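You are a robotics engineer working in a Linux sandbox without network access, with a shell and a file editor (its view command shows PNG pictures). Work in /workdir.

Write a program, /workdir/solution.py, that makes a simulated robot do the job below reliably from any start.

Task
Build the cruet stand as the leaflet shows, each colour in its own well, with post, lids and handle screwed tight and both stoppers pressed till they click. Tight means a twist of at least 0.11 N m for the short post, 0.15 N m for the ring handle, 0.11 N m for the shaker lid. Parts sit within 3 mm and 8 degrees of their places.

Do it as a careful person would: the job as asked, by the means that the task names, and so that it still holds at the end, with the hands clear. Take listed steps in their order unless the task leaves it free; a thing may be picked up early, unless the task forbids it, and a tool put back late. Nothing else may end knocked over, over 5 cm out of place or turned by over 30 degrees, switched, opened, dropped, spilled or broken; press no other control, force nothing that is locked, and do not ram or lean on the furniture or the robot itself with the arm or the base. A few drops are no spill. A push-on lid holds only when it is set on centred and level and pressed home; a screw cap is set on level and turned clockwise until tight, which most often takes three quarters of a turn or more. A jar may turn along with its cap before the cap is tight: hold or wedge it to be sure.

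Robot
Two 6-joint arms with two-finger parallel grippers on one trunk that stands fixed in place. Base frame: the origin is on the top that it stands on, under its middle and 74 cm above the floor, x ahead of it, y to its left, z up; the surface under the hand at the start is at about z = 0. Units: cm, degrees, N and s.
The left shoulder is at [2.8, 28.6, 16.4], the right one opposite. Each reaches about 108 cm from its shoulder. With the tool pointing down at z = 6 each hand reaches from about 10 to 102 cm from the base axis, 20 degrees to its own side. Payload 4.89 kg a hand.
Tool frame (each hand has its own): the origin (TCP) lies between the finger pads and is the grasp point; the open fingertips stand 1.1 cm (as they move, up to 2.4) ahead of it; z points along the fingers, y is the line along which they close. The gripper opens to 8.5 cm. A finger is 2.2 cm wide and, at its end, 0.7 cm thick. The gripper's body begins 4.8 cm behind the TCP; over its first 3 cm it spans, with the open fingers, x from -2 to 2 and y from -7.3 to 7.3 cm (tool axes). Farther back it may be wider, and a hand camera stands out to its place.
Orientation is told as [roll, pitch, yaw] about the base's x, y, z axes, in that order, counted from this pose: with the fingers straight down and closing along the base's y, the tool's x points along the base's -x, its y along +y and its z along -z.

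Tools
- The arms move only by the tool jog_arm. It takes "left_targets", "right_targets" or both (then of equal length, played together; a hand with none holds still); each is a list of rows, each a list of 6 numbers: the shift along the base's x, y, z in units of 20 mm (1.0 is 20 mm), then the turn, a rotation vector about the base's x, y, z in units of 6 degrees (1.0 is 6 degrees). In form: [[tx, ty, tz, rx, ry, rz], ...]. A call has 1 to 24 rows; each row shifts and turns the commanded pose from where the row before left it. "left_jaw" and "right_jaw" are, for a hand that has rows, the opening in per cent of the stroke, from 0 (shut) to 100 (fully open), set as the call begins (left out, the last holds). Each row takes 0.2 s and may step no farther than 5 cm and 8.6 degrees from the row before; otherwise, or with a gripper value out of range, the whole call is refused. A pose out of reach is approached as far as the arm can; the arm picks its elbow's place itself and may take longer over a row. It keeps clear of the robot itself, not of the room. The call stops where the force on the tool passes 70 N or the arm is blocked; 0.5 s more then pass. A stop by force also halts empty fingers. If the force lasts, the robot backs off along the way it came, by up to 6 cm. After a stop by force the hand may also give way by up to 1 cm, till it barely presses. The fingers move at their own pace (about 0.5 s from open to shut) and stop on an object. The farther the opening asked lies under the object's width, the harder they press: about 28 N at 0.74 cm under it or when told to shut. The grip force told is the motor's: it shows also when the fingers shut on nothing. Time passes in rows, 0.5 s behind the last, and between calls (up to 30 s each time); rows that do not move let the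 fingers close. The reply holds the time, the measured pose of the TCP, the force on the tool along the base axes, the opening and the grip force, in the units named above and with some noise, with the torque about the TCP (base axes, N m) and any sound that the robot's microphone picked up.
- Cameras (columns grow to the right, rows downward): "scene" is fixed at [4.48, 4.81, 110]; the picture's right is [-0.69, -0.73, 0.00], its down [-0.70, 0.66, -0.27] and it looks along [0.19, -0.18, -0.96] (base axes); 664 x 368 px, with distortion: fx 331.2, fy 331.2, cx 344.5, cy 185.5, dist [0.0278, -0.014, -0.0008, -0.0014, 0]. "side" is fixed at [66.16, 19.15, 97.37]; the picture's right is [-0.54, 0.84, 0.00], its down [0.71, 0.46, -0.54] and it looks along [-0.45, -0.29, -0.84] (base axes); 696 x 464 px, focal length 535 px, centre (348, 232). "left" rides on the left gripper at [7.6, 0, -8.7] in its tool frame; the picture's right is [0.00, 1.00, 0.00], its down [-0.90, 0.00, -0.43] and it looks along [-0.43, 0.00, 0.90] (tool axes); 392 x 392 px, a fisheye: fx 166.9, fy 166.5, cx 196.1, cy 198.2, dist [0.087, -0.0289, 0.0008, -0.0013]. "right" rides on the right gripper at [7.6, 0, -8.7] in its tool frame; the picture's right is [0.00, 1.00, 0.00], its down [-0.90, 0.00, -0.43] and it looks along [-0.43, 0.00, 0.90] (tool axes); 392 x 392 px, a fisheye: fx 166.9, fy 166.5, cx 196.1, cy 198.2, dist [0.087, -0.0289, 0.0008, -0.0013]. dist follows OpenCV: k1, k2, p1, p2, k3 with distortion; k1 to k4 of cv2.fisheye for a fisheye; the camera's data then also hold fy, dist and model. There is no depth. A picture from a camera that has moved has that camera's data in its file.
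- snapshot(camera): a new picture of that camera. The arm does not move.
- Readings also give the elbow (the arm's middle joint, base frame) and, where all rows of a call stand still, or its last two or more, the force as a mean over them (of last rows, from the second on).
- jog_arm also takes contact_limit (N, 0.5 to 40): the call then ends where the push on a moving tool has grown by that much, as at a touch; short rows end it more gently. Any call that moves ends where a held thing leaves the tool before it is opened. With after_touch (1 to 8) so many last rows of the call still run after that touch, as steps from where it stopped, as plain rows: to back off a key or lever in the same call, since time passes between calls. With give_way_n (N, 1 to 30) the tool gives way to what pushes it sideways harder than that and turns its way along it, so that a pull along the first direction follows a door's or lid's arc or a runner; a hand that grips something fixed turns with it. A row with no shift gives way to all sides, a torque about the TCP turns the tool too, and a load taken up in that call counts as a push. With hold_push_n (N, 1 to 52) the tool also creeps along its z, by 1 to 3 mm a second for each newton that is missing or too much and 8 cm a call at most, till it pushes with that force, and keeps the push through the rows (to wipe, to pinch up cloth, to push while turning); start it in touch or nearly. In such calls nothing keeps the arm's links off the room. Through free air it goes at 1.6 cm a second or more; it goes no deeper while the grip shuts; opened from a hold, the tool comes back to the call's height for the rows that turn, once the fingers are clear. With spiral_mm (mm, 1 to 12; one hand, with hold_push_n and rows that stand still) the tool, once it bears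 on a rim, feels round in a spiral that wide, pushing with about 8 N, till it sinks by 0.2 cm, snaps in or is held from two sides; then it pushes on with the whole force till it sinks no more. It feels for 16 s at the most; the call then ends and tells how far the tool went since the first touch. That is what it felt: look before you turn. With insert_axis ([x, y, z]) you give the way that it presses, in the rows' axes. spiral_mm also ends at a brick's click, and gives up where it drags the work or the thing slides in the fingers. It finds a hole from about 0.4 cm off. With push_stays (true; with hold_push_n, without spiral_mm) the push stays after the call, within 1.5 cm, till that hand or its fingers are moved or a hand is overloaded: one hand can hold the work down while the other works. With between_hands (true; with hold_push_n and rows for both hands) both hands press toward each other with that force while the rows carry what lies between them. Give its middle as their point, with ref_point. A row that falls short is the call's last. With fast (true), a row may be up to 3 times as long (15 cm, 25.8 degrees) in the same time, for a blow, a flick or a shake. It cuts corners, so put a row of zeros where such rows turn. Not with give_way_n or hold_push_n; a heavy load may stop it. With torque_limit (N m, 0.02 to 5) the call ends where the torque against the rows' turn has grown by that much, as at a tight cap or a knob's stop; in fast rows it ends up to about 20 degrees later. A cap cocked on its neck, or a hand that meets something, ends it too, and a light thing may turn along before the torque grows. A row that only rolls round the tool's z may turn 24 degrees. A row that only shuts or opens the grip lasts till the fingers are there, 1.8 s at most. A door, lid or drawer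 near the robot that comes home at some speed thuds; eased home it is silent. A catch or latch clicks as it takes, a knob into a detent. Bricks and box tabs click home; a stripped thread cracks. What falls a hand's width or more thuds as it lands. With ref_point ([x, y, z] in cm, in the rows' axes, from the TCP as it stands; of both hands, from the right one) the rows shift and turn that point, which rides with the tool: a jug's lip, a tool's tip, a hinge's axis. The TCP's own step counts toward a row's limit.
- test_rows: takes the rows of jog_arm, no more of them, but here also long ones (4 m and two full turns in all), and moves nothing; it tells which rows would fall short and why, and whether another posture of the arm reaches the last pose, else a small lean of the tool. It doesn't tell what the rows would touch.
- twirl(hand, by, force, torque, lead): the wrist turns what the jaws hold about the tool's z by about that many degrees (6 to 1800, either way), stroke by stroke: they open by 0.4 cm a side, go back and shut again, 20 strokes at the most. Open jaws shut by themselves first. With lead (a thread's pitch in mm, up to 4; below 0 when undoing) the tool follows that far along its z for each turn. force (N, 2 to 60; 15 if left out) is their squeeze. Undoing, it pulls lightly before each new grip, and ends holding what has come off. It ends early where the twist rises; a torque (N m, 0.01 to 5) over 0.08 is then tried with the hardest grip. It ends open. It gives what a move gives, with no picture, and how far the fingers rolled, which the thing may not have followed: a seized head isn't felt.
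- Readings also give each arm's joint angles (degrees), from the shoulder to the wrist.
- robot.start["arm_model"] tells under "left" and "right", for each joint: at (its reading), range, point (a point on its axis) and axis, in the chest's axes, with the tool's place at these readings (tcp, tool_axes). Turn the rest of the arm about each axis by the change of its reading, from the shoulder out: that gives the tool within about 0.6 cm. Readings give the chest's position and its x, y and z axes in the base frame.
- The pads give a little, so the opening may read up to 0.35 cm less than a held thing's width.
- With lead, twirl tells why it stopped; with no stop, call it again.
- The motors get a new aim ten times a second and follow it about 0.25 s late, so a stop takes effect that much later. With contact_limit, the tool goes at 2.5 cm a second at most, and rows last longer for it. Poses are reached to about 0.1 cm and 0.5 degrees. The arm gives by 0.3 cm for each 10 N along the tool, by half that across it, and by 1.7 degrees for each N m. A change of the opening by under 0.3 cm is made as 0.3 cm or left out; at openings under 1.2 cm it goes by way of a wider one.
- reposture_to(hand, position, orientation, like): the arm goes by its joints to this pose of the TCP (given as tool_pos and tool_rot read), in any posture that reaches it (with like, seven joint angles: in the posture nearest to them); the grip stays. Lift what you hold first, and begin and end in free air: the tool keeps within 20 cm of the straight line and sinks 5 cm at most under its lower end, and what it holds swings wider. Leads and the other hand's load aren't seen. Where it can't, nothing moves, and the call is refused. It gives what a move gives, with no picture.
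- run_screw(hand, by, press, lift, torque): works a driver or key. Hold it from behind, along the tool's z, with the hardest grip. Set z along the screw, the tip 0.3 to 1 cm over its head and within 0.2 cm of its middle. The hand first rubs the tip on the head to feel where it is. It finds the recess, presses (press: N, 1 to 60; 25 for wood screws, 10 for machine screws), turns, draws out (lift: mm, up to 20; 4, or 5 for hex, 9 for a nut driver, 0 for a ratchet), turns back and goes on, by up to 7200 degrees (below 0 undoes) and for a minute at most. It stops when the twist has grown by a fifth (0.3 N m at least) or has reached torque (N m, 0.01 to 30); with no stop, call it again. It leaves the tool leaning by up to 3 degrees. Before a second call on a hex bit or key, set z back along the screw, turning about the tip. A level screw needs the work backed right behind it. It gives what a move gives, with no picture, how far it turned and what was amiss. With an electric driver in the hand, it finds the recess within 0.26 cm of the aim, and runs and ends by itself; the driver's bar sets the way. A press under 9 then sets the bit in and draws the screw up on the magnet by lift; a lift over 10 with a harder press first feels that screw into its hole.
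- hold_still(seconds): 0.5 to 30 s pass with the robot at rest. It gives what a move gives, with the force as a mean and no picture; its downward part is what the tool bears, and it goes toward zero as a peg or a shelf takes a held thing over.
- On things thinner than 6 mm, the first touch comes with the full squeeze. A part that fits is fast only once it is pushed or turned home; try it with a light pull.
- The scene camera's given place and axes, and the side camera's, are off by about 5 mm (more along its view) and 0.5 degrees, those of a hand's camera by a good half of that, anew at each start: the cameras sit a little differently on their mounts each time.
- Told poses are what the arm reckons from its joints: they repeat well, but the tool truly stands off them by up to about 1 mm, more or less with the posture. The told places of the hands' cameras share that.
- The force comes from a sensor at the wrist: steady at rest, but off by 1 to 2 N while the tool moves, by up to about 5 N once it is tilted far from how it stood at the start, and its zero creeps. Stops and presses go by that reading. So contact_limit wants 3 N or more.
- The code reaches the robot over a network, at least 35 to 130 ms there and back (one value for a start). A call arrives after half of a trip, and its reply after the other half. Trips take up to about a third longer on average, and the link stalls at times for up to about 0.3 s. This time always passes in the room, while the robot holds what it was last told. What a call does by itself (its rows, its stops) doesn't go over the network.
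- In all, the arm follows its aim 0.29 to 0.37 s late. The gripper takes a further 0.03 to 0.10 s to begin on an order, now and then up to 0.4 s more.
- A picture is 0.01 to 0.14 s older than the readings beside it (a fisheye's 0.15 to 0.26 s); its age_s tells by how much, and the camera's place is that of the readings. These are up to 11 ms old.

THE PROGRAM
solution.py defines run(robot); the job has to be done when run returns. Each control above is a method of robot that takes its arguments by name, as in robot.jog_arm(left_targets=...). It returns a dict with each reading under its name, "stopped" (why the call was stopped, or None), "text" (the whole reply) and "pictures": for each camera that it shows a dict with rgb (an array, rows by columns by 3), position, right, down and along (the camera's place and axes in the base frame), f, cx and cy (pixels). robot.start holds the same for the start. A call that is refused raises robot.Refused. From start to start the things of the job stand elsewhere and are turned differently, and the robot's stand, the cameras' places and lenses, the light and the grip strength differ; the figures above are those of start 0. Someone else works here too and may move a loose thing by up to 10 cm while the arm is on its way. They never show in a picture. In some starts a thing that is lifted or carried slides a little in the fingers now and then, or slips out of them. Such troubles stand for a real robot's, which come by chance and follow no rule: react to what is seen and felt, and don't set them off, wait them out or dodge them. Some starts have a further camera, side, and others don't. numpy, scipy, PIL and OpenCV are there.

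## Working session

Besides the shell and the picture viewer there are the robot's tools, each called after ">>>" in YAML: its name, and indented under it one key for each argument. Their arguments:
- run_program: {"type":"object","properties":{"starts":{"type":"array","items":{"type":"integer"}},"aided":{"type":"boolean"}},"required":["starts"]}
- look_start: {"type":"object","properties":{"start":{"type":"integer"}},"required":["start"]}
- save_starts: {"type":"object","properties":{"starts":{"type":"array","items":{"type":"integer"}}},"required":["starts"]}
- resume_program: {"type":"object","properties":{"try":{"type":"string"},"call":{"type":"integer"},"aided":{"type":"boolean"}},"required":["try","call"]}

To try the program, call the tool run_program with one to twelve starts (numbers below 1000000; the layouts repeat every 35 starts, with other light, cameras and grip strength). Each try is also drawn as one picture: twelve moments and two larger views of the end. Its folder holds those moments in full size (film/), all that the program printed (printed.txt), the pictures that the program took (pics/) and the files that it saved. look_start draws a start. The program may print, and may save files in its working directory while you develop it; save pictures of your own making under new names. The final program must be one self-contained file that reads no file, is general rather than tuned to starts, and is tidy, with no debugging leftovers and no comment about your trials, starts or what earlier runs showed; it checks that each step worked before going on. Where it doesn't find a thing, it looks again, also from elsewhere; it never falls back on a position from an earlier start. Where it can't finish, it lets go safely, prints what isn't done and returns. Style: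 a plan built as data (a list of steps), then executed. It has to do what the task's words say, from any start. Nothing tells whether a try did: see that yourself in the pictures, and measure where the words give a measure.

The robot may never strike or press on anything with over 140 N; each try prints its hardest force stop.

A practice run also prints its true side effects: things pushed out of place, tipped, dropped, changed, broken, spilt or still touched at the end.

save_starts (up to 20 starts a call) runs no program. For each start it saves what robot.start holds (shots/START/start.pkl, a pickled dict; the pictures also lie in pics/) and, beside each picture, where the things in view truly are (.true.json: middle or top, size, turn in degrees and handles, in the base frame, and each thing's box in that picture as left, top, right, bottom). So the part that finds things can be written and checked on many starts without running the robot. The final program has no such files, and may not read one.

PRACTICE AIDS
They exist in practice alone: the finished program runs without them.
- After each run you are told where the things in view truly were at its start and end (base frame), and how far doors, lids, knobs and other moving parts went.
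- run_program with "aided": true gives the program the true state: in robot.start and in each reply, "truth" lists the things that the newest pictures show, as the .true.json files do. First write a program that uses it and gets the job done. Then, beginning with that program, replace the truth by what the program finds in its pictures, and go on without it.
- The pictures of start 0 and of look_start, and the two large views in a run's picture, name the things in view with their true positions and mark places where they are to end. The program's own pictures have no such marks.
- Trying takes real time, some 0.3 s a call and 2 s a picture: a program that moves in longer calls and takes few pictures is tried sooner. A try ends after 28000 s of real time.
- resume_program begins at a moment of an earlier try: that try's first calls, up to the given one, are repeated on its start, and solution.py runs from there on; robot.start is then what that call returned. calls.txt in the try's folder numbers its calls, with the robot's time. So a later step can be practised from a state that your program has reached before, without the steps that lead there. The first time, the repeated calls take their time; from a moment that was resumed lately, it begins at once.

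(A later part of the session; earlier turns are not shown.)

```bash
cd /workdir && ls && wc -l src/*.py && cat tmp/cfg.json && cat src/85_fitting.py
```

```text
bak
dev
pics
runs
shots
solution.py
src
start0
tmp
    11 src/00_head.py
   157 src/10_geometry.py
   110 src/20_robot.py
   197 src/30_parts.py
   253 src/40_vision.py
    97 src/45_edges.py
   291 src/50_arm.py
   119 src/60_cell.py
   259 src/70_eyes.py
   271 src/80_skills.py
   289 src/85_fitting.py
    54 src/90_plan.py
  2108 total
{"watch":0}
# ----------------------------------------------------------------------------- fitting the parts

AROUND = np.concatenate([[[0, 0, 0]], circle(0, 0, 0.13, 0, 60), circle(0, 0, 0.26, 0, 36), circle(0, 0, 0.4, 0, 30)])

MISS = 0.6


@dataclass
class Seat:
    """Heights of a part's lower end: on the rim if it misses, set on, and home. Of a thread also its pitch,
    the twist that counts as tight, and the turn and the opening of the fingers for one stroke."""
    rim: float
    rest: float
    home: float
    pitch: float = 0.0
    twist: float = 0.0
    stroke: int = 0
    opening: float = 0.0


POST_SEAT = Seat(3.2, 2.33, FOOT_TOP, 0.125, 0.11, 120, 2.8)
PLATE_ON_POST = Seat(STUD_TOP, PLATE_SEAT, PLATE_SEAT)
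HOLE = Seat(PLATE_TOP, 3.2, 3.2)
WELL = Seat(FOOT_TOP, WELL_FLOOR, WELL_FLOOR)
LID_SEAT = Seat(8.2, 7.65, 7.2, 0.3, 0.11, 120, 4.3)
NECK = Seat(13.0, 11.85, 11.7, opening=3.7)
HANDLE_SEAT = Seat(STUD_TOP, 6.72, 6.4, 0.09, 0.15, 180, 5.8)


class Builder(Handler):
    """The actions of the plan."""

    def spot(self, well, frame=None):
        """Where a well, or else the middle of the stand, is; as the plate has it, once that is on."""
        return (frame or self.cell.deck).pose([*WELLS.get(well, (0, 0))[:2], 0])

    def bring(self, part, well, seat):
        """Fetches the part and holds it over its place on the stand. Returns the arm and the part's aim."""
        def places():
            yaws = [0.0] if part.kind is PLATE else YAWS
            return [Pose(at_height(self.spot(well), seat.home), self.cell.foot.pose.R @ turn(UP, yaw)) for yaw in yaws]

        arm = self.fetch(part, places(), seat.stroke)
        if part.kind is PLATE:
            self.look_past_plate(arm)
        place = self.carry(arm, places(), seat.stroke)
        if part.kind is PLATE:
            self.eyes.measure_plate(arm)
        else:
            self.eyes.measure_stand(arm)
        return arm, Pose(at_height(self.spot(well), seat.home), place.R)

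    def look_past_plate(self, arm):
        """Checks the foot from beside it, since the plate in the hand hides what is right below."""
        R = arm.tool_for(self.cell.foot.pose).R
        arm.rise()
        for yaw in (0, 30, -30, 60, -60, 90, -90, 135, -135, 180):
            axes = turn(UP, yaw) @ R
            beside = arm.lifted(Pose(self.cell.foot.pose.p - axes[:, 0] * 19, axes), self.cell.cruise + 3, arm.width)
            if arm.rate([[beside]], arm.width, cruising=True)[0][0] > 0 and arm.travel(beside) and self.eyes.measure_stand(arm, 0.5):
                return

    def probe(self, arm, aim, seat, offset, clear=0.35):
        """Lowers the load beside the aim till it touches. Returns the height of its lower end."""
        arm.settle(arm.tool_for(Pose(at_height(aim.p + offset, seat.rim + clear), aim.R)))
        arm.touch(seat.rim + clear + 0.3 - seat.rest)
        return arm.load_pose.p[2]

    def gauge(self, arm, aim, seat):
        """Misses the seat on purpose: the height of the touch tells how far the load has slid in the fingers."""
        across = aim.R @ arm.hold.R[1] * MISS
        offset = min(across, -across, key=lambda d: np.linalg.norm(aim.p + d - self.spot(None)))
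        arm.descend(arm.tool_for(Pose(at_height(aim.p + offset, seat.rim + 1.5), aim.R)))
        height = self.probe(arm, aim, seat, offset, 1.1)
        if height > seat.rim + 0.12:
            arm.slid(height - seat.rim)
        return height

    def feel_in(self, arm, aim, seat, height=None):
        """Lowers the load past the rim of its seat, trying round the aim while it meets that rim."""
        height, offsets = height or self.gauge(arm, aim, seat), list(AROUND)
        floor = WELL_FLOOR if seat is HOLE else seat.rest - 0.25
        while not floor < height < 0.45 * seat.rim + 0.55 * seat.rest:
            if not offsets:
                raise Trouble(f'the {arm.load.name} does not go in')
            arm.shift(UP * max(seat.rim + 0.35 - arm.load_pose.p[2], 0))
            height = self.probe(arm, aim, seat, offsets.pop(0))
            if height > seat.rim + 0.2:
                arm.slid(height - seat.rim)
                offsets = list(AROUND)

    def join(self, arm, height):
        """The load is a piece of the stand from now on, though the fingers are still shut on it."""
        part, pose = arm.load, arm.load_pose
        part.pose, part.fitted = Pose(at_height(pose.p, height), turn(UP, pose.yaw)), True
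        arm.load = arm.hold = None
        self.cell.cruise = max(self.cell.cruise, min(height + part.kind.height, 15.2) + 1.5)

    def set_on(self, part, well, seat):
        """Ends with the part on its seat and a hand shut on it, which is returned."""
        if part.fitted:
            return self.regrip(part, seat)
        arm, aim = self.bring(part, well, seat)
        self.feel_in(arm, aim, seat)
        self.join(arm, seat.home)
        return arm

    def regrip(self, part, seat):
        def grip(i):
            return part.pose.shifted(UP * (seat.rest - seat.home)) @ part.kind.top_grip(YAWS[i])

        opening = seat.opening
        ways = ways_to([grip(i) for i in range(len(YAWS))], Pose([0, 0, 0]), seat.stroke)
        for arm, beside, i in itertools.islice(self.cell.choices(ways, opening, [part]), 12):
            arm.other.park(beside)
            if arm.travel(arm.lifted(grip(i), self.cell.cruise, opening), opening, then=[grip(i)]):
                self.eyes.measure_stand(arm)
                arm.descend(grip(i))
                self.shut_on(arm, part)
                return arm
        raise Trouble(f'no hand gets at the {part.name}')

    def shut_on(self, arm, part):
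        arm.grip(0)
        if arm.width < part.kind.width - 0.4:
            arm.grip(part.kind.width + 1.0)
            self.came_off(part)

    def came_off(self, part):
        part.fitted = False
        self.cell.fallen.add(part.kind)
        self.eyes.lose(part)

    # -- threads

    def twist(self, arm):
        """The torque about the tool's axis that opposes a clockwise turn."""
        return -arm.torque @ arm.pose.R[:, 2]

    def screw(self, arm, part, seat, strokes):
        """Grips and grips again for so many clockwise strokes; yields the turn that is left of the present one."""
        start, turns = arm.aim, (seat.rest - seat.home) / seat.pitch
        for k in range(strokes):
            if k:
                arm.grip(seat.opening)
                arm.roll(-seat.stroke)
                arm.go(start.shifted(-UP * seat.pitch * min(k * seat.stroke / 360, turns)))
                self.shut_on(arm, part)
            arm.shift(-UP * 0.15, rest=1)
            while (left := seat.stroke - wrap(start.yaw - arm.aim.yaw - 90) - 90) > 1.5:
                yield left
            arm.shift(UP * 0.15)

    def screw_tight(self, arm, part, seat, creep):
        """Screws the part down till the twist rises, then creeps on till it is well over the twist asked."""
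        idle, readings, seated = self.twist(arm), [], False
        needed = 360 * (seat.rest - seat.home) / seat.pitch
        for left in self.screw(arm, part, seat, int(1.3 * needed / seat.stroke) + 4):
            if not seated:
                seated = arm.roll(left, 8, seat.pitch * left / 360, torque_limit=0.8 * seat.twist)
                continue
            arm.roll(creep, creep / 2)
            readings.append(self.twist(arm) - idle)
            best = max(np.median(readings[k:k + 3]) for k in range(len(readings) - 2)) if len(readings) > 2 else 0
            if best > 1.7 * seat.twist or (best > 1.25 * seat.twist and len(readings) > 24):
                arm.grip(part.kind.width + 1.3)
                return best
            if len(readings) > 40:
                readings, seated = [], False
        raise Trouble(f'the {part.name} does not get tight')

    def press_on(self, arm, part, seat, force):
        """Presses with the shut fingertips on the part that was just let go. Returns how high its lower end stood."""
        tips = part.kind.height + fingertip(0)
        arm.go(Pose(at_height(arm.aim.p, seat.rest + tips + 0.8), arm.aim.R), 1.5)
        arm.grip(0)
        idle = arm.force[2]
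        if not arm.touch(1.8):
            self.came_off(part)
        met, self.cell.heard = arm.pose.p[2] - tips, ''
        for _ in range(12):
            if arm.force[2] - idle > force - 2 or 'heard: snap' in self.cell.heard:
                break
            arm.shift(-UP * min(0.03 * (force - arm.force[2] + idle), 0.3), pace=0.15)
        return met

    # -- the steps

    def look_round(self):
        self.eyes.survey()

    def free_shoulders(self):
        """Moves a cruet away that stands where a shoulder would sweep over it."""
        for cruet in (self.things['vinegar'], self.things['oil']):
            if cruet.pose is not None and cruet.way and self.cell.from_shoulders(cruet.pose.p) < 24.5:
                self.move_aside(cruet)

    def screw_post(self, post):
        arm = self.set_on(post, None, POST_SEAT)
        self.screw_tight(arm, post, POST_SEAT, 5)
        arm.rise()

    def lay_plate(self, plate):
        self.eyes.look_at_stand()
        arm, aim = self.bring(plate, None, PLATE_ON_POST)
        self.feel_in(arm, Pose(aim.p, self.cell.foot.pose.R), PLATE_ON_POST)
        self.join(arm, PLATE_SEAT)
        plate.pose = self.cell.foot.pose.shifted(UP * PLATE_SEAT)
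        arm.grip(PLATE.width + 1.0)
        arm.rise()

    def stand_in_well(self, vessel):
        arm, aim = self.bring(vessel, vessel.name, WELL)
        self.feel_in(arm, aim, HOLE)
        self.feel_in(arm, Pose(self.spot(vessel.name, self.cell.foot), aim.R), WELL, HOLE.rest)
        self.join(arm, WELL_FLOOR)
        arm.grip(vessel.kind.width + 1.0)
        arm.rise()

    def screw_lid(self, lid, shaker):
        """Runs the lid down in the fingers, then tightens it under the fingertips, whose push keeps the shaker from turning."""
        seat = LID_SEAT
        arm = self.set_on(lid, shaker.name, seat)
        start = arm.aim
        for left in self.screw(arm, lid, seat, 5):
            if arm.roll(left, 12, seat.pitch * left / 360, torque_limit=0.15):
                break
        arm.grip(seat.opening)
        for force in (48, 52, 56, 56):
            arm.go(start.shifted(UP * 2.6))
            idle, readings = self.twist(arm), []
            height = self.press_on(arm, lid, seat, force)
            for _ in range(6):
                arm.roll(15, 5)
                readings.append(self.twist(arm) - idle)
            arm.shift(UP * 3, pace=0.6)
            if np.median(readings[-4:]) > 1.25 * seat.twist and height < seat.home + 0.2:
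                return arm.rise()
        raise Trouble(f'the {lid.name} does not get tight')

    def press_stopper(self, stopper, cruet):
        arm = self.set_on(stopper, cruet.name, NECK)
        arm.grip(STOPPER.width + 1.0)
        height = self.press_on(arm, stopper, NECK, 42)
        arm.shift(UP * 4, pace=0.8)
        if 'heard: snap' not in self.cell.heard and abs(height - NECK.home) > 0.07:
            raise Trouble(f'the {stopper.name} did not click')

    def screw_handle(self, handle):
        arm = self.set_on(handle, None, HANDLE_SEAT)
        self.screw_tight(arm, handle, HANDLE_SEAT, 2)
        arm.rise(8)

    def withdraw(self):
        for arm in self.cell.arms:
            arm.rise()
            arm.park(self.cell.parkings(arm)[0])

    def recover(self, thoroughly):
        """Gets the hands clear and empty, and finds what has gone missing."""
        for arm in self.cell.arms:
            if not arm.load and arm.force[2] > 8:
                arm.shift(UP * 0.03 * arm.force[2])
            if not arm.load and arm.width > 0.3 and arm.pose.p[2] < self.cell.cruise + 3:
                arm.grip(min(arm.width + 0.8, STROKE))
            arm.rise(3)
        if thoroughly and self.cell.outline is not None:
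            self.eyes.review()
        self.eyes.search()
        for arm in self.cell.arms:
            if arm.load:
                self.set_down(arm)

    def let_go(self):
        """Sets down whatever is held, wherever there is room, and takes the hands away."""
        for arm in self.cell.arms:
            with suppress(Exception):
                if arm.load:
                    self.set_down(arm)
        for arm in self.cell.arms:
            with suppress(Trouble):
                if arm.load:
                    arm.touch(arm.pose.p[2], pace=0.5)
            arm.load = None
            with suppress(Trouble):
                arm.grip(min(arm.width + 1.0, STROKE))
                arm.rise(8)
        with suppress(Exception):
            self.withdraw()
```

```bash
cd /workdir && cat src/80_skills.py
```

```text
# ----------------------------------------------------------------------------- handling the parts

HEIGHTS = (0, 2, 5, 9, 14)
BACK = Pose([0, 0, -7])     # a step back along the tool


def stack(pose, heights=HEIGHTS):
    return [pose.shifted(UP * h) for h in heights]


def ways_to(places, hold, sweep=0):
    """For each place, the tool poses that bring a held part down to it and then turn it clockwise by `sweep`."""
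    tools = [place @ hold.inverse() for place in places]
    return [stack(tool, HEIGHTS[::-2]) + [tool.turned(UP, -a) for a in range(20, sweep + 21, 20) if sweep] for tool in tools]


class Handler:
    """Picks parts up, stands them upright and carries them."""

    def __init__(self, robot):
        self.cell = Cell(robot)
        self.things = self.cell.things
        self.eyes = Eyes(self.cell)
        self.block_moved = False

    def reach(self, arm, beside, part, grip, opening, then=()):
        """Brings the open fingers round the part, looking on the way. False if the arm can't get there, or on to `then`."""
        arm.other.park(beside)
        sure = part.perched or (part.pose @ grip).R[2, 2] > -0.95 and self.eyes.look_over(arm, part)
        if not arm.travel(arm.lifted(part.pose @ grip, self.cell.cruise, opening), opening, [part.pose @ g for g in (grip, *then)]):
            return False
        for floor in (part.top + 1.2, part.top + 0.9):
            sure |= self.eyes.check(arm, part.pose.p, part)
            goal = part.pose @ grip
            if arm.rate([stack(goal)], opening, spare=[part])[0][0] < -0.15:
                raise Trouble(f'no room round the {part.name}')
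            self.come_down(arm, part, grip, arm.lifted(goal, floor, opening))
        if not sure:
            self.eyes.lose(part)
        self.come_down(arm, part, grip, goal)
        if part.perched and part.way == 0 and arm.touch(0.8, force=3.5):
            arm.shift(UP * 0.15)
        return True

    def come_down(self, arm, part, grip, goal):
        """A plate that the fingers meet too early rests on other things; it is taken that much higher next time."""
        try:
            arm.descend(goal)
        except Trouble:
            if part.kind is PLATE:
                part.pose = part.pose.shifted(UP * max(arm.pose.p[2] + 0.25 - (part.pose @ grip).p[2], 0.65))
            raise

    def close_on(self, arm, part, hold, width):
        arm.grip(0)
        if abs(arm.width - width) > 0.4:
            arm.grip(max(arm.width, width) + 0.7)
            self.eyes.lose(part)
        arm.load, arm.hold, arm.span, part.pose = part, hold, width, None

    def take_from_above(self, part, suits):
        """Grips an upright part twice, crosswise, which centres it. `suits(arm, hold)` vets the grip."""
        kind, opening = part.kind, part.kind.width + 1.3
        swings = [(yaw, quarter) for yaw in YAWS for quarter in (-90, 90)]
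        ways = [stack(part.pose @ kind.top_grip(yaw + quarter))[::-1]
                + [part.pose @ kind.top_grip(yaw + quarter * k / 4) for k in (3, 2, 1)]
                + stack(part.pose @ kind.top_grip(yaw), HEIGHTS[::2]) for yaw, quarter in swings]
        for arm, beside, i in itertools.islice(self.cell.choices(ways, opening, [part], lifts=part), 60):
            yaw, quarter = swings[i]
            first, *then = (kind.top_grip(yaw + quarter * share) for share in (1, 0.5, 0))
            if suits(arm, then[-1].inverse()) and self.reach(arm, beside, part, first, opening, then):
                arm.grip(0)
                centred = arm.pose.p
                arm.grip(opening - 0.3)
                arm.roll(quarter)
                across = (centred - arm.pose.p) @ arm.aim.R[:, 0]
                self.close_on(arm, part, Pose([across, 0, arm.pose.p[2]], arm.aim.R.T @ part.pose.R), kind.width)
                return arm
        return None

    def ranked(self, part, grips):
        """Yields (arm, the other arm's posture, grip) for the grips that there is room for, best first."""
        for opening, alike in itertools.groupby(sorted(grips, key=lambda g: (-g.play, g.width)), lambda g: g.opening):
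            alike = list(alike)
            ways, costs = [stack(part.pose @ grip.pose) for grip in alike], np.array([grip.cost for grip in alike])
            choices = self.cell.choices(ways, opening, [part], bonus=costs.min() - costs, lifts=part if part.kind is not BLOCK else None)
            for arm, beside, i in itertools.islice(choices, 16):
                yield arm, beside, alike[i]

    def take(self, arm, beside, part, grip):
        if not self.reach(arm, beside, part, grip.pose, grip.opening):
            return False
        self.close_on(arm, part, grip.hold, grip.width)
        return True

    def feel_way_up(self, part):
        """Dips a corner of the shut fingers into the upper end of a standing part, to tell whether that is its mouth."""
        kind, pokes = part.kind, []
        part.pose = Pose(at_height(part.middle, 0))
        for yaw, tilt in itertools.product(YAWS, (30, -30)):
            R = tool_axes(yaw, tilt)
            corner = UP * (kind.height + 0.5) + heading(yaw) * 0.32 * np.sign(tilt)
            pokes.append(Grip(Pose(corner - R @ [-1.1 * np.sign(tilt), 0, fingertip(0)], R), 0, 0, cost=0.5 * (tilt < 0)))
        for arm, beside, poke in self.ranked(part, pokes):
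            if self.reach(arm, beside, part, poke.pose, 0):
                if arm.touch(1.1, force=4, pace=0.1) == (kind.mouth > 0):
                    part.pose = part.pose @ kind.on_head
                arm.shift(UP * 2, pace=0.5)
                arm.rise()
                return True
        return False

    def resting_poses(self, part, upright):
        """Poses on free spots; lying ones only where a slanted hand can come to stand the part up."""
        balls = part.balls()
        if upright:
            radius = (np.hypot(balls[:, 0], balls[:, 1]) + balls[:, 3]).max()
            return [Pose(spot, turn(UP, yaw)) for spot in self.cell.free_spots(part, radius) for yaw in YAWS[::2]]
        kind, half = part.kind, (balls[:, 2] + balls[:, 3]).max() / 2
        poses = [on_side(at_height(spot - heading(yaw) * half, kind.axis_height), yaw)
                 for spot in self.cell.free_spots(part, half) for yaw in YAWS[::2]]
        grip = kind.slanted_grip(90, 50 if kind.stands else 90, 0.3, False)
        ways = [stack(pose @ grip, HEIGHTS[::2]) for pose in poses]
        room = np.max([arm.rate(ways, kind.width + 1.3, beside=PARKED[0], spare=[part])[0] for arm in self.cell.arms], 0)
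        return [pose for pose, r in zip(poses, room) if r > 0.3] or poses

    def move_aside(self, part):
        """Takes the part by any grip that fits and puts it on a free spot, upright if it can. False if none fits."""
        every = part.kind.grips(part.way)
        for upright, grips in ((True, [g for g in every if g.erects]), (False, every * (part.way < 1))):
            places = self.resting_poses(part, upright) if grips else []
            for arm, beside, grip in self.ranked(part, grips if places else []):
                room, _ = arm.rate(ways_to(places, grip.hold), grip.width + 1.3, beside=beside, spare=[part])
                if room.max() > 0.1 and self.take(arm, beside, part, grip):
                    self.put_down(arm, places)
                    return True
        return False

    def slide_block(self, place):
        """Slides the parts block a little way from a place right beside it, once only. False if it can't."""
        block = self.things['block']
        if block.pose is None or self.block_moved or block.solids()[0].distance(place) > 4:
            return False
        solid, half = block.solids()[0], BLOCK.solids[0].half
        nearest = solid.pose(np.clip(solid.pose.inverse()(place), -half, half))
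        ways = [2.5 * heading(bearing(nearest - place) + angle) for angle in (0, 35, -35)]
        ways = [d for d in ways if min(s.distance(solid.skin(0) + d).min() for s in self.cell.solids([block]) + self.cell.pedestals) > 0.1]
        grips = [Grip(Pose([x, 0, BLOCK.tips + fingertip(2 * half[1])], tool_axes(yaw)), 2 * half[1], cost=0.05 * abs(x))
                 for x in range(-6, 7, 2) for yaw in (0, 180)]
        for arm, beside, grip in self.ranked(block, grips * bool(ways)):
            there = block.pose.shifted(ways[0]) @ grip.pose
            if arm.rate([stack(there)], grip.opening, beside=beside, spare=[block])[0][0] > 0 and self.take(arm, beside, block, grip):
                self.block_moved = True
                arm.shift(ways[0], 0.4, contact_limit=8)
                block.pose, arm.load = arm.load_pose, None
                arm.grip(grip.opening)
                arm.rise()
                return True
        return False

    def clear_round(self, place, but=None):
        """Moves away the loose part that stands most in the way of a hand at this place."""
        def nearness(thing):
            return min(solid.distance(place + UP * 4) for solid in thing.solids())

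        others = sorted((t for t in self.eyes.loose() if t is not but and t.kind is not BLOCK), key=nearness)
        if not any(self.move_aside(thing) for thing in others if nearness(thing) < 16):
            raise Trouble('there is no room for the hand')

    def carry(self, arm, places, sweep=0):
        """Carries the load to where it hangs over the best of the places; returns that place."""
        part, opening = arm.load, arm.span + 1.0
        arm.rise()
        ways = ways_to(places, arm.hold, sweep)
        bonus = np.array([-0.004 * np.linalg.norm(place.p - places[0].p) for place in places])
        for _, beside, i in itertools.islice(self.cell.choices(ways, opening, arms=[arm], bonus=bonus), 12):
            arm.other.park(beside)
            tool = arm.tool_for(places[i])
            if arm.travel(arm.lifted(tool.shifted(UP * 3), self.cell.cruise, arm.width), then=[tool]):
                return places[i]
        raise Trouble(f'no way to carry the {part.name}')

    def put_down(self, arm, places):
        part = arm.load
        place = self.carry(arm, places)
        self.eyes.check(arm, place.p)
        arm.descend(arm.tool_for(place).shifted(UP * 4.0))
        if not arm.touch(6.0, force=3.5):
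            raise Trouble(f'the {part.name} did not meet the table')
        part.pose, arm.load = place, None
        arm.grip(arm.span + 1.3)
        arm.shift(-arm.pose.R[:, 2] * 2.5, pace=1.2)
        arm.rise()
        self.eyes.check(arm, place.p, part)

    def set_down(self, arm):
        """Frees a hand of its load, in whatever way that can be brought to the table."""
        part = arm.load
        if part.kind is HANDLE and abs(arm.hold.R[2, 2]) > 0.95:
            arm = self.hand_over(arm, back=True)
        for upright in (True, False)[not part.kind.stands:]:
            places = self.resting_poses(part, upright)
            if places and next(self.cell.choices(ways_to(places, arm.hold), arm.span + 1.0, arms=[arm]), None):
                return self.put_down(arm, places)
        raise Trouble(f'no place for the {part.name}')

    def fetch(self, part, places, sweep=0):
        """Ends with the part hanging centred in a hand that can bring it to one of the places."""
        def suits(arm, hold):
            ways = ways_to(places, hold, sweep)
            return next(self.cell.choices(ways, part.kind.width + 1.0, [part], [arm]), None) is not None

        take = self.take_handle if part.kind is HANDLE else self.take_from_above
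        for _ in range(9):
            if part.kind.mouth and part.way == 0:
                self.cell.fallen.add(part.kind)
            doubtful = part.kind.mouth and part.kind in self.cell.fallen
            ready = not part.perched and (not doubtful or part.way and self.feel_way_up(part))
            if not any(suits(arm, part.kind.top_grip(yaw).inverse()) for arm in self.cell.arms for yaw in YAWS[::len(places)]):
                self.clear_round(places[0].p)
            elif ready and part.way == part.kind.stands and (arm := take(part, suits)):
                return arm
            elif not self.move_aside(part) and not self.slide_block(part.middle):
                self.clear_round(part.middle, but=part)
        raise Trouble(f'could not get hold of the {part.name}')

    def meetings(self, arm, grip):
        """Poses of this hand on the shaft of the upright handle and of the other on its ring, in the air; best first."""
        held = [Pose([x, y, self.cell.cruise + 2], turn(UP, yaw)) for x in (24, 32, 40) for y in (-20, -8, 8, 20) for yaw in YAWS]
        room, q = arm.rate([[h @ grip, h @ grip @ BACK] for h in held], 4.0, beside=PARKED[0], cruising=True)
        options = [(i, held[i] @ HANDLE.top_grip(yaw)) for i in np.nonzero(room > 0.3)[0] for yaw in (0, 180)]
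        if not options:
            return []
        beside = np.repeat([q[i, 0] for i, _ in options], 2, axis=0)
        other, _ = arm.other.rate([[ring, ring @ BACK] for _, ring in options], 2.6, beside=beside)
        score = [min(room[i], r, 2.0) + 0.08 * min(np.linalg.norm((ring.p - self.cell.foot.pose.p)[:2]), 18)
                 for (i, ring), r in zip(options, other)]
        return [(held[options[k][0]] @ grip, options[k][1]) for k in np.argsort(score)[::-1] if other[k] > 0][:8]

    def hand_over(self, giver, back=False):
        """The other hand takes the handle from above by its ring, or takes it back by its shaft."""
        part, taker, opening = giver.load, giver.other, 4.0 if back else 2.6
        grip = HANDLE.slanted_grip(90, 90, 0.6, False) if back else giver.hold.inverse()
        giver.rise()
        for meeting in self.meetings(taker if back else giver, grip):
            here, there = meeting[::-1] if back else meeting
            if not giver.travel(here):
                continue
            giver.settle(here)
            if taker.travel(there @ BACK, opening, then=[there]):
                taker.approach(there)
                taker.grip(0)
                if abs(taker.width - HANDLE.width) > 0.3:
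                    taker.grip(opening)
                    raise Trouble('the fingers did not find the handle')
                hold = grip.inverse() if back else taker.pose.inverse() @ giver.load_pose
                taker.load, taker.hold, taker.span = part, hold, HANDLE.width
                giver.load = giver.hold = None
                giver.grip(2.6)
                giver.go(giver.aim @ BACK)
                return taker
        raise Trouble('the hands find no place to meet')

    def take_handle(self, part, suits):
        """One hand lifts the lying handle, the other takes it over."""
        takers = [arm for arm in self.cell.arms if suits(arm, HANDLE.top_grip(0).inverse())]
        grips = [grip for grip in HANDLE.grips(0) if grip.pose([0, 0, 2.4])[2] < HANDLE.top]
        for arm, beside, grip in self.ranked(part, grips):
            if arm.other in takers and self.meetings(arm, grip.pose) and self.take(arm, beside, part, grip):
                return self.hand_over(arm)
        return None
```

```bash
cd /workdir && cat src/50_arm.py
```

```text
# ----------------------------------------------------------------------------- moving an arm

LINK_GAP = 2.6          # kept between the arm's links and the things
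PARKED = [np.array([psi, -25, 85, 60, 90, 0.0]) for psi in (-35, -70, 0, 70)]


class Trouble(Exception):
    """Something did not work; the step may be tried again."""


class Blocked(Trouble):
    """An arm did not get where it was sent."""


def lowest(balls):
    return (balls[..., 2] - balls[..., 3]).min(-1)


def ball_gap(a, b):
    d = np.linalg.norm(a[..., :, None, :3] - b[..., None, :, :3], axis=-1)
    return (d - a[..., :, None, 3] - b[..., None, :, 3]).min((-1, -2))


def leg(a, b):
    return np.linspace(a, b, 2 + int(np.abs(a - b).max() / 2))


class Arm:
    def __init__(self, cell, side):
        start = cell.robot.start
        self.cell, self.side, self.other = cell, side, None
        self.kin = Kinematics(start['arm_model'][side], np.array(start['chest position']))
        self.load = None        # the thing in the fingers
        self.hold = None        # its pose in the tool frame
        self.span = 0.0         # its width between the pads
        self.read(start)
        self.aim = self.pose    # what the arm was last told; rows count from there

    def read(self, reply):
        def value(key):
            return np.array(reply[f'{self.side}_{key}'])

        self.pose = Pose(value('tool_pos'), Rotation.from_euler('xyz', value('tool_rot'), degrees=True).as_matrix() @ DOWN)
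        self.q = np.delete(value('joint angles'), 2)
        self.width, self.force, self.torque = float(value('width')), value('wrist_force'), value('wrist_torque')

    @property
    def load_pose(self):
        return self.pose @ self.hold

    def tool_for(self, load_pose):
        return load_pose @ self.hold.inverse()

    def slid(self, depth):
        """Takes note that the load hangs this much lower than was thought."""
        self.hold = self.pose.inverse() @ self.load_pose.shifted(-UP * depth)

    # -- plain moves

    def rows(self, poses):
        steps = [a.step_to(b) for a, b in zip([self.aim] + poses, poses)]
        return {f'{self.side}_targets': [[*map(float, d / 2), *map(float, w / 6)] for d, w in steps]}

    def jog(self, poses, opening=None, **options):
        """Plays a row for each pose. True if a limit among the options ended them."""
        if opening is not None:
            options[f'{self.side}_jaw'] = float(np.clip(100 * opening / STROKE, 0, 100))
        while poses:
            way, poses = [self.aim] + poses[:24], poses[24:]
            reply = self.cell.call('jog_arm', **self.rows(way[1:]), **options)
            why = reply['stopped'] or 'out of reach' * ('out of reach' in reply['text'])
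            self.aim = self.pose if why or 'contact_limit' in options else way[-1]
            if 'lies on the row' in reply['text']:
                passed = [pose for a, b in zip(way, way[1:]) for pose in a.line_to(b, 0.04, 0.5)]
                self.aim = min(passed, key=self.pose.distance)
            parted = 'left the tool' in why
            if self.load and (parted or self.width < self.span / 2):
                part, part.last = self.load, self.load_pose.p
                self.load = self.hold = None
                self.cell.fallen.add(part.kind)
                raise Trouble(f'the {part.name} has slipped out of the fingers')
            if 'asked' in why:
                return True
            if parted:
                ahead, *rest = way[min(1 + np.argmin([self.pose.distance(x) for x in way]), len(way) - 1):]
                poses = self.pose.line_to(ahead, 3.0, 7.0) + rest + poses
            elif why:
                raise Blocked(f'the {self.side} arm stopped: {why}')
        return False

    def go(self, goal, pace=3.0, rest=0, **options):
        return self.jog(self.aim.line_to(goal, pace, 7.0) + [goal] * rest, **options)

    def shift(self, d, pace=3.0, rest=0, **options):
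        return self.go(self.aim.shifted(d), pace, rest, **options)

    def touch(self, depth, force=4.5, pace=0.2):
        return self.shift(-UP * depth, pace, contact_limit=force)

    def approach(self, goal):
        if self.go(goal, 0.8, contact_limit=6):
            raise Trouble(f'the {self.side} hand met something on its way')

    def descend(self, goal):
        """Goes over the goal, then straight down to it, heeding any touch on the way."""
        over = Pose(at_height(goal.p, max(goal.p[2], self.aim.p[2])), goal.R)
        if self.aim.distance(over) > 0.3:
            self.go(over, rest=1)
        self.approach(goal)

    def roll(self, deg, pace=22.0, sink=0.0, **options):
        """Turns about the tool's z (clockwise from above), sinking along it meanwhile."""
        z, shares = self.aim.R[:, 2], np.linspace(0, 1, 1 + int(np.ceil(abs(deg) / pace)))[1:]
        return self.jog([self.aim.turned(z, deg * t).shifted(z * sink * t) for t in shares], **options)

    def grip(self, opening):
        self.jog([self.aim] * 2, opening)

    def rest(self):
        self.jog([self.aim] * 2)

    def settle(self, goal):
        """Goes to a pose, and shifts for what the tool's slight lean there does to the load's lower end."""
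        self.go(goal, rest=2)
        lean = np.cross(np.radians(self.pose.step_to(goal)[1]), self.load_pose.p - self.pose.p)
        if np.linalg.norm(lean) > 0.03:
            self.shift(lean, rest=1)

    # -- looking ahead

    def outline(self, q):
        p, R, links = self.kin.chain(np.atleast_2d(q))
        return np.concatenate([links, carried(palm_balls(STROKE / 2), p, R)], 1)

    def gaps(self, q, opening, beside=None, spare=(), cruising=False):
        """Kinds of gap x sets of joint angles: the cm that are free beyond what is safe.

        `beside` is the other arm's posture. The fingers may touch the things in `spare`.
        """
        gaps = np.tile((self.kin.slack(q) - 3) / 4, (14, 1))
        ok = gaps[0] > -0.5
        if not ok.any():
            return gaps
        p, R, links = self.kin.chain(q[ok])
        fingers, palm = carried(finger_balls(opening), p, R), carried(palm_balls(opening), p, R)
        beside = self.other.q if beside is None else beside
        solids, other = self.cell.solids(), self.other.outline(beside if beside.ndim == 1 else beside[ok])
        if cruising and self.load:
            palm = np.concatenate([palm, carried(self.load.balls(self.hold), p, R)], 1)
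        hand = np.concatenate([fingers[:, ::6], palm], 1)
        outer = np.concatenate([links[:, 15:], hand], 1)
        gaps[1:12, ok] = [clearance(fingers, self.cell.solids(spare)) - 0.1, clearance(palm, solids) - 0.4,
                          clearance(links, solids) - LINK_GAP, lowest(palm) - 0.4, lowest(links[:, 28:]) - 2.0,
                          clearance(outer, self.cell.pedestals) - 1.9, clearance(fingers, self.cell.pedestals) - 3.65,
                          ball_gap(links[:, 28:], links[:, :11]) - 2.2,
                          np.minimum(ball_gap(links[:, 11:15], other), ball_gap(outer, other)) - 2.9,
                          ball_gap(hand, links[:, :11]) - 2.7, ball_gap(palm, links[:, 15:23]) - 1.0]
        if cruising:
            gaps[12:, ok] = [lowest(hand) - self.cell.cruise + 1.0, clearance(hand, solids) - 1.2]
        return gaps

    def room(self, q, opening, start=None, **options):
        """The least gap for each set of joint angles; a gap that is too small at `start` is forgiven near there."""
        gaps = self.gaps(q, opening, **options)
        if start is not None:
            nearness = ramp(-np.abs(q - start).max(1), -40, -15)
            gaps += np.clip(0.2 - self.gaps(start[None], opening, **options), 0, 3.5) * np.nan_to_num(nearness)
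        return gaps.min(0)

    def room_to_lift(self, q, part, beside):
        """The gap between the arms' upper links and a part that is lifted straight up."""
        column = np.concatenate([part.balls(part.pose.shifted(UP * h)) for h in range(0, 21, 4)])
        return np.minimum(ball_gap(self.kin.chain(q)[2][:, :11], column), ball_gap(self.other.outline(beside), column))

    def joints(self, poses):
        return self.kin.joints(np.array([x.p for x in poses]), np.array([x.R for x in poses]))

    def rate(self, ways, opening, **options):
        """The least room along each of several equally long lists of poses, and their joint angles."""
        q = self.joints([pose for way in ways for pose in way])
        room = self.room(q, opening, **options).reshape(len(ways), -1).min(1)
        q = q.reshape(len(ways), -1, 6)
        room[np.abs(np.diff(q, axis=1)).max((1, 2), initial=0) > 100] = -99
        return room, q

    def lifted(self, pose, floor, opening):
        """The pose, raised if need be till hand and load are above `floor`."""
        balls = np.concatenate([finger_balls(opening), palm_balls(opening)] + ([self.load.balls(self.hold)] if self.load else []))
        return pose.shifted(UP * max(0.0, floor - (pose(balls[:, :3])[:, 2] - balls[:, 3]).min()))

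    def rise(self, extra=0.0):
        self.go(self.lifted(Pose(at_height(self.aim.p, self.pose.p[2]), self.aim.R), self.cell.cruise + extra, self.width))

    def safe(self, q, opening, start):
        return all(self.room(some, opening, start, cruising=True).min() > -0.1 for some in (q[::8], q))

    def low_crossings(self, start, end, opening):
        """Yields safe ways for a load from one posture to another, on which it would not fall far, nor into the stand."""
        for corners in self.cell.detours(*self.kin.chain(np.array([start, end]))[0]):
            along, middle = lengths(corners), (start + end) / 2
            shares = np.linspace(0, 1, 3 + int(max(along[-1], np.abs(start - end).max() / 2)))
            places = interpolated(shares * along[-1], along, corners)
            for via in (middle, np.r_[middle[:3], middle[1] + middle[2], 90, middle[5]]):
                axes = self.kin.chain(interpolated(shares, [0, 0.5, 1], np.array([start, via, end])))[1]
                q = self.joints([self.lifted(Pose(p, R), self.cell.cruise, opening) for p, R in zip(places, axes)])
                if np.abs(np.diff(q, axis=0)).max() < 12 and self.safe(q, opening, start):
                    yield [q]

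    def plain_crossings(self, start, end, opening):
        """Yields safe ways through the air from one posture to another, as lists of legs."""
        middle = (start + end) / 2
        for via in (middle, np.r_[middle[0], 5, 70, 75, 90, middle[5]], np.r_[middle[0], PARKED[0][1:5], middle[5]]):
            q = np.concatenate([leg(start, via), leg(via, end)[1:]])
            if self.safe(q, opening, start):
                yield [q]

    def winding_crossings(self, start, end, opening):
        def safe(a, b):
            return self.safe(leg(a, b), opening, start)

        def length(*stops):
            return lengths(np.array([start, *stops, end]) * [3, 3, 2, 1, 1, 0.5])[-1]

        low, high = np.minimum(start, end) - [30, 35, 40, 40, 30, 20], np.maximum(start, end) + [30, 15, 20, 30, 30, 20]
        vias = np.random.default_rng(0).uniform(low, high, (300, 6))
        vias = sorted(vias[self.room(vias, opening, cruising=True) > 1.5], key=length)[:50]
        pairs = itertools.product([v for v in vias if safe(start, v)], [v for v in vias if safe(v, end)])
        for a, b in sorted(pairs, key=lambda pair: length(*pair))[:30]:
            if safe(a, b):
                yield [leg(start, a), leg(a, b), leg(b, end)]

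    def route(self, goal, opening, then=()):
        """Legs of joint angles to the goal: up, across and down. None if no safe way is found."""
        things, refusals = self.cell.things.values(), 0
        tries = [(self.low_crossings, cm) for cm in (0, 4, 9) if self.load]
        tries += [(self.plain_crossings, cm) for cm in (0, 4, 10, 18, 28)] + [(self.winding_crossings, cm) for cm in (0, 6)]
        for crossings, extra in tries:
            a, b = (self.lifted(x, self.cell.cruise + extra, opening) for x in (self.pose, goal))
            up, down = self.joints([self.pose] + self.pose.line_to(a, 2, 5)), self.joints([b] + b.line_to(goal, 2, 5))
            if self.room(np.concatenate([up, down]), min(opening, self.width), self.q, spare=things).min() > -0.3:
                for across in itertools.islice(crossings(up[-1], down[0], opening), 2):
                    if self.accepted(np.concatenate(across + [down[-1:]]), then):
                        return [up, *across, down]
                    refusals += 1
            if refusals > 7:
                break
        return None

    def poses(self, q):
        return [Pose(p, R) for p, R in zip(*self.kin.chain(q)[:2])]

    def accepted(self, q, then):
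        """Asks the controller whether it would follow these joint angles and then the given poses."""
        picks = np.unique(np.linspace(0, len(q) - 2, 22 - len(then)).round().astype(int))
        poses = self.poses(q[[*picks, -1]]) + list(then)
        try:
            return 'short' not in self.cell.robot.test_rows(**self.rows(poses))['text']
        except self.cell.robot.Refused:
            return False

    def follow(self, legs, goal, opening):
        """Drives along legs of joint angles, easing in and out of each."""
        poses = []
        for q in legs:
            fine = self.poses(q)
            cost = [max(np.linalg.norm(d) / 4.4, np.linalg.norm(w) / 7.6)
                    for d, w in (a.step_to(b) for a, b in zip(fine, fine[1:]))]
            along = np.concatenate([[0], np.cumsum(cost)])
            if along[-1] > 0.01:
                n = int(np.ceil(along[-1] + 1.2))
                pace = np.minimum(1.0, 0.4 + 0.6 * np.minimum(np.arange(n), np.arange(n)[::-1]))
                marks = np.cumsum(pace) / pace.sum() * along[-1]
                poses += self.poses(interpolated(marks, along, q))
        try:
            self.jog(poses + [goal] * 2, opening)
        except Blocked:
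            passed = [self.pose] + poses[:np.argmin([self.pose.distance(x) for x in poses])][::-1]
            self.jog([x for a, b in zip(passed, passed[1:]) for x in a.line_to(b, 4.0, 7.0)])
            raise

    def travel(self, goal, opening=None, then=()):
        """Goes to the goal by a safe way; False, with nothing moved, if there is none."""
        legs = self.route(goal, self.width if opening is None else opening, then)
        if legs is None:
            return False
        self.follow(legs, goal, opening)
        return True

    def park(self, posture):
        if np.abs(self.q - posture)[:5].max() > 3 and not self.travel(self.poses(posture[None])[0]):
            raise Trouble(f'the {self.side} arm finds no way out')
```

```bash
cd /workdir && cat src/60_cell.py src/90_plan.py src/00_head.py
```

```text
# ----------------------------------------------------------------------------- the robot in its room

class Cell:
    """The two arms and what is known about the things round them."""

    def __init__(self, robot):
        self.robot = robot
        self.things = {name: Thing(name) for name in KINDS}
        self.foot, self.plate = self.things['foot'], self.things['plate']
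        self.foot.fitted = True
        self.arms = [Arm(self, 'left'), Arm(self, 'right')]
        self.arms[0].other, self.arms[1].other = self.arms[::-1]
        self.pedestals = [rod(at_height(a.kin.base, 0), a.kin.base + UP * 6, 7.0) for a in self.arms]
        self.outline = None     # of the table
        self.wall = max(66.0, max(a.pose.p[0] for a in self.arms) + 9)
        self.cruise = 13.5      # hands and loads travel above the tallest part
        self.fallen = set()     # kinds of part that may now rest in any way
        self.heard = ''
        self.whim = 0.0         # how much chance has to say in a choice, so that a failure is not repeated
        self.dice = np.random.default_rng(0)

    def call(self, name, **arguments):
        try:
            reply = getattr(self.robot, name)(**arguments)
        except self.robot.Refused as refusal:
            raise Trouble(f'refused: {refusal}') from refusal
        for arm in self.arms:
            arm.read(reply)
        self.heard += reply['text']
        return reply

    @property
    def stand(self):
        return [thing for thing in self.things.values() if thing.fitted]

    @property
    def deck(self):
        """The uppermost board of the stand."""
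        return self.plate if self.plate.fitted else self.foot

    @property
    def missing(self):
        return [t for t in self.things.values() if t.pose is None and all(arm.load is not t for arm in self.arms)]

    def move_stand(self, old, new):
        """Takes note that the piece of the stand that was thought to be at `old` is at `new`."""
        change = new @ old.inverse()
        for thing in self.stand:
            thing.pose = change @ thing.pose

    def solids(self, without=()):
        solids = TRUNK + [box([self.wall, self.wall + 10], [-150, 150], [0, 150])]
        if self.things['leaflet'].pose is None:
            solids.append(box([44, self.wall], [-45, 45], [0, 27]))
        return solids + [s for thing in self.things.values() if thing not in without for s in thing.solids()]

    def from_shoulders(self, points):
        return np.min([np.linalg.norm((points - arm.kin.base)[..., :2], axis=-1) for arm in self.arms], 0)

    def free_spots(self, part, radius, count=8):
        """Bare places on the table near the stand, with room for the fingers all round."""
        spots = plane([36, 0], 50, 2.0, 0).reshape(-1, 3)
        spots = spots[(inside(self.outline, spots) > radius + 5) & (self.from_shoulders(spots) > 25)]
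        gap = clearance(beads(spots, spots + UP * 16, radius, 5), self.solids([part]))
        cost = 12 * np.maximum(0, 6.5 - gap) + 4 * np.maximum(0, 28 - self.from_shoulders(spots))
        cost += 3 * np.maximum(0, 24 - np.linalg.norm(spots, axis=1)) + 0.2 * np.abs(spots[:, 1])
        cost += 0.3 * np.linalg.norm(spots - self.foot.pose.p, axis=1)
        chosen = []
        for i in np.argsort(cost):
            if gap[i] > 2.5 and len(chosen) < count and all(np.linalg.norm(spots[i] - c) > 7 for c in chosen):
                chosen.append(spots[i])
        return chosen

    def detours(self, start, end):
        """Ways, as arrays of their corners, that cross the stand only from its nearest edge; then the straight one."""
        frame, half = self.foot.pose, np.array([LENGTH / 2 + 4, WIDTH / 2 + 4])

        def gate(place):
            local = frame.inverse()(place)
            k = np.argmin(half - np.abs(local[:2]))
            local[k] = np.copysign(max(half[k], abs(local[k])), local[k])
            return local

        def passes(way):
            return not (np.abs(np.linspace(way[:-1], way[1:], 30)[..., :2]) < half - 1.5).all(-1).any()

        a, b = gate(start), gate(end)
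        corners = [np.r_[half * side, (a[2] + b[2]) / 2] for side in itertools.product((-1, 1), repeat=2)]
        ways = [np.array([a, *via, b]) for n in range(3) for via in itertools.permutations(corners, n)]
        ways = sorted(filter(passes, ways), key=lambda way: lengths(way)[-1])[:4]
        central = np.linalg.norm((end - frame.p)[:2]) < 2
        return [np.array([start, *frame(way), end]) for way in ways if not central] + [np.array([start, end])]

    def parkings(self, arm):
        """Postures out of the way that this arm can swing to, the one it is in first."""
        def swings_to(posture):
            q = np.linspace(np.r_[arm.q[0], posture[1:]], posture, 25)
            gaps = clearance(arm.kin.chain(q)[2][:, :6], self.solids())
            return gaps.min() >= min(LINK_GAP, gaps[0])

        postures = [p for p in PARKED if swings_to(p)] or [np.r_[arm.q[0], PARKED[0][1:]]]
        return sorted(postures, key=lambda p: np.abs(arm.q - p)[:5].max() > 3)

    def choices(self, ways, opening, spare=(), arms=None, bonus=0.0, lifts=None):
        """Yields (arm, the other arm's posture, index) for the safe ones among lists of tool poses, best first."""
        found = []
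        for rank in range(len(PARKED)):
            for arm in arms or self.arms:
                for beside in self.parkings(arm.other)[rank:rank + 1]:
                    room, q = arm.rate(ways, opening, beside=beside, spare=spare)
                    if lifts and room.max() > 0:
                        room[room > 0] = np.minimum(room[room > 0], arm.room_to_lift(q[room > 0, -1], lifts, beside) / 4)
                    score = np.minimum(room, 1.0) + bonus - 0.3 * rank - 0.002 * np.abs(q[:, :, 5]).max(1)
                    score -= 0.004 * np.abs(q[:, 0, 2] - 110) + 0.15 * (np.abs(arm.other.q - beside)[:5].max() > 3)
                    score -= self.whim * (self.dice.random(len(score)) + self.dice.random())
                    found += [(score[i], arm, beside, i) for i in np.nonzero(room > 0)[0]]
            found.sort(key=lambda c: -c[0])
            while found and (found[0][0] > 0.1 or rank == len(PARKED) - 1):
                yield found.pop(0)[1:]
# ----------------------------------------------------------------------------- the job

@dataclass
class Step:
    aim: str
    action: object
    parts: tuple = ()


PLAN = [
    Step('find the parts', Builder.look_round),
    Step('make room for the shoulders', Builder.free_shoulders),
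    Step('screw the post onto the foot', Builder.screw_post, ('post',)),
    Step('lay the guard plate on the post', Builder.lay_plate, ('plate',)),
    Step('stand the cup in its well', Builder.stand_in_well, ('cup',)),
    Step('stand the pepper shaker in its well', Builder.stand_in_well, ('pepper',)),
    Step('stand the salt shaker in its well', Builder.stand_in_well, ('salt',)),
    Step('screw a lid onto the pepper shaker', Builder.screw_lid, ('lid 1', 'pepper')),
    Step('screw a lid onto the salt shaker', Builder.screw_lid, ('lid 2', 'salt')),
    Step('stand the vinegar cruet in its well', Builder.stand_in_well, ('vinegar',)),
    Step('stand the oil cruet in its well', Builder.stand_in_well, ('oil',)),
    Step('press a stopper into the vinegar cruet', Builder.press_stopper, ('stopper 1', 'vinegar')),
    Step('press a stopper into the oil cruet', Builder.press_stopper, ('stopper 2', 'oil')),
    Step('screw the ring handle onto the post', Builder.screw_handle, ('handle',)),
    Step('take the hands away', Builder.withdraw),
]
ATTEMPTS = 8


def carry_out(builder, step):
    """True once the step has worked."""
    parts = [builder.things[name] for name in step.parts]
    for attempt in range(ATTEMPTS):
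        try:
            builder.cell.whim = 0.15 * attempt
            if attempt or any(part.pose is None for part in parts):
                builder.recover(thoroughly=attempt in (2, 5))
            if any(part.pose is None for part in parts):
                raise Trouble('a part is nowhere in sight')
            step.action(builder, *parts)
            return True
        except Exception as trouble:    # whatever it was, the hands must not be left as they are
            print(f'{step.aim}: {trouble}')
    return False


def run(robot):
    builder = Builder(robot)
    for number, step in enumerate(PLAN):
        if not carry_out(builder, step):
            builder.let_go()
            print('Not done:', '; '.join(rest.aim for rest in PLAN[number:]))
            return
    print('The cruet stand is built.')
"""Builds the cruet stand: finds the parts with the hand cameras, then works through PLAN."""

import itertools
from contextlib import suppress
from copy import copy
from dataclasses import dataclass, replace

import cv2
import numpy as np
from scipy import ndimage, optimize
from scipy.spatial.transform import Rotation
```

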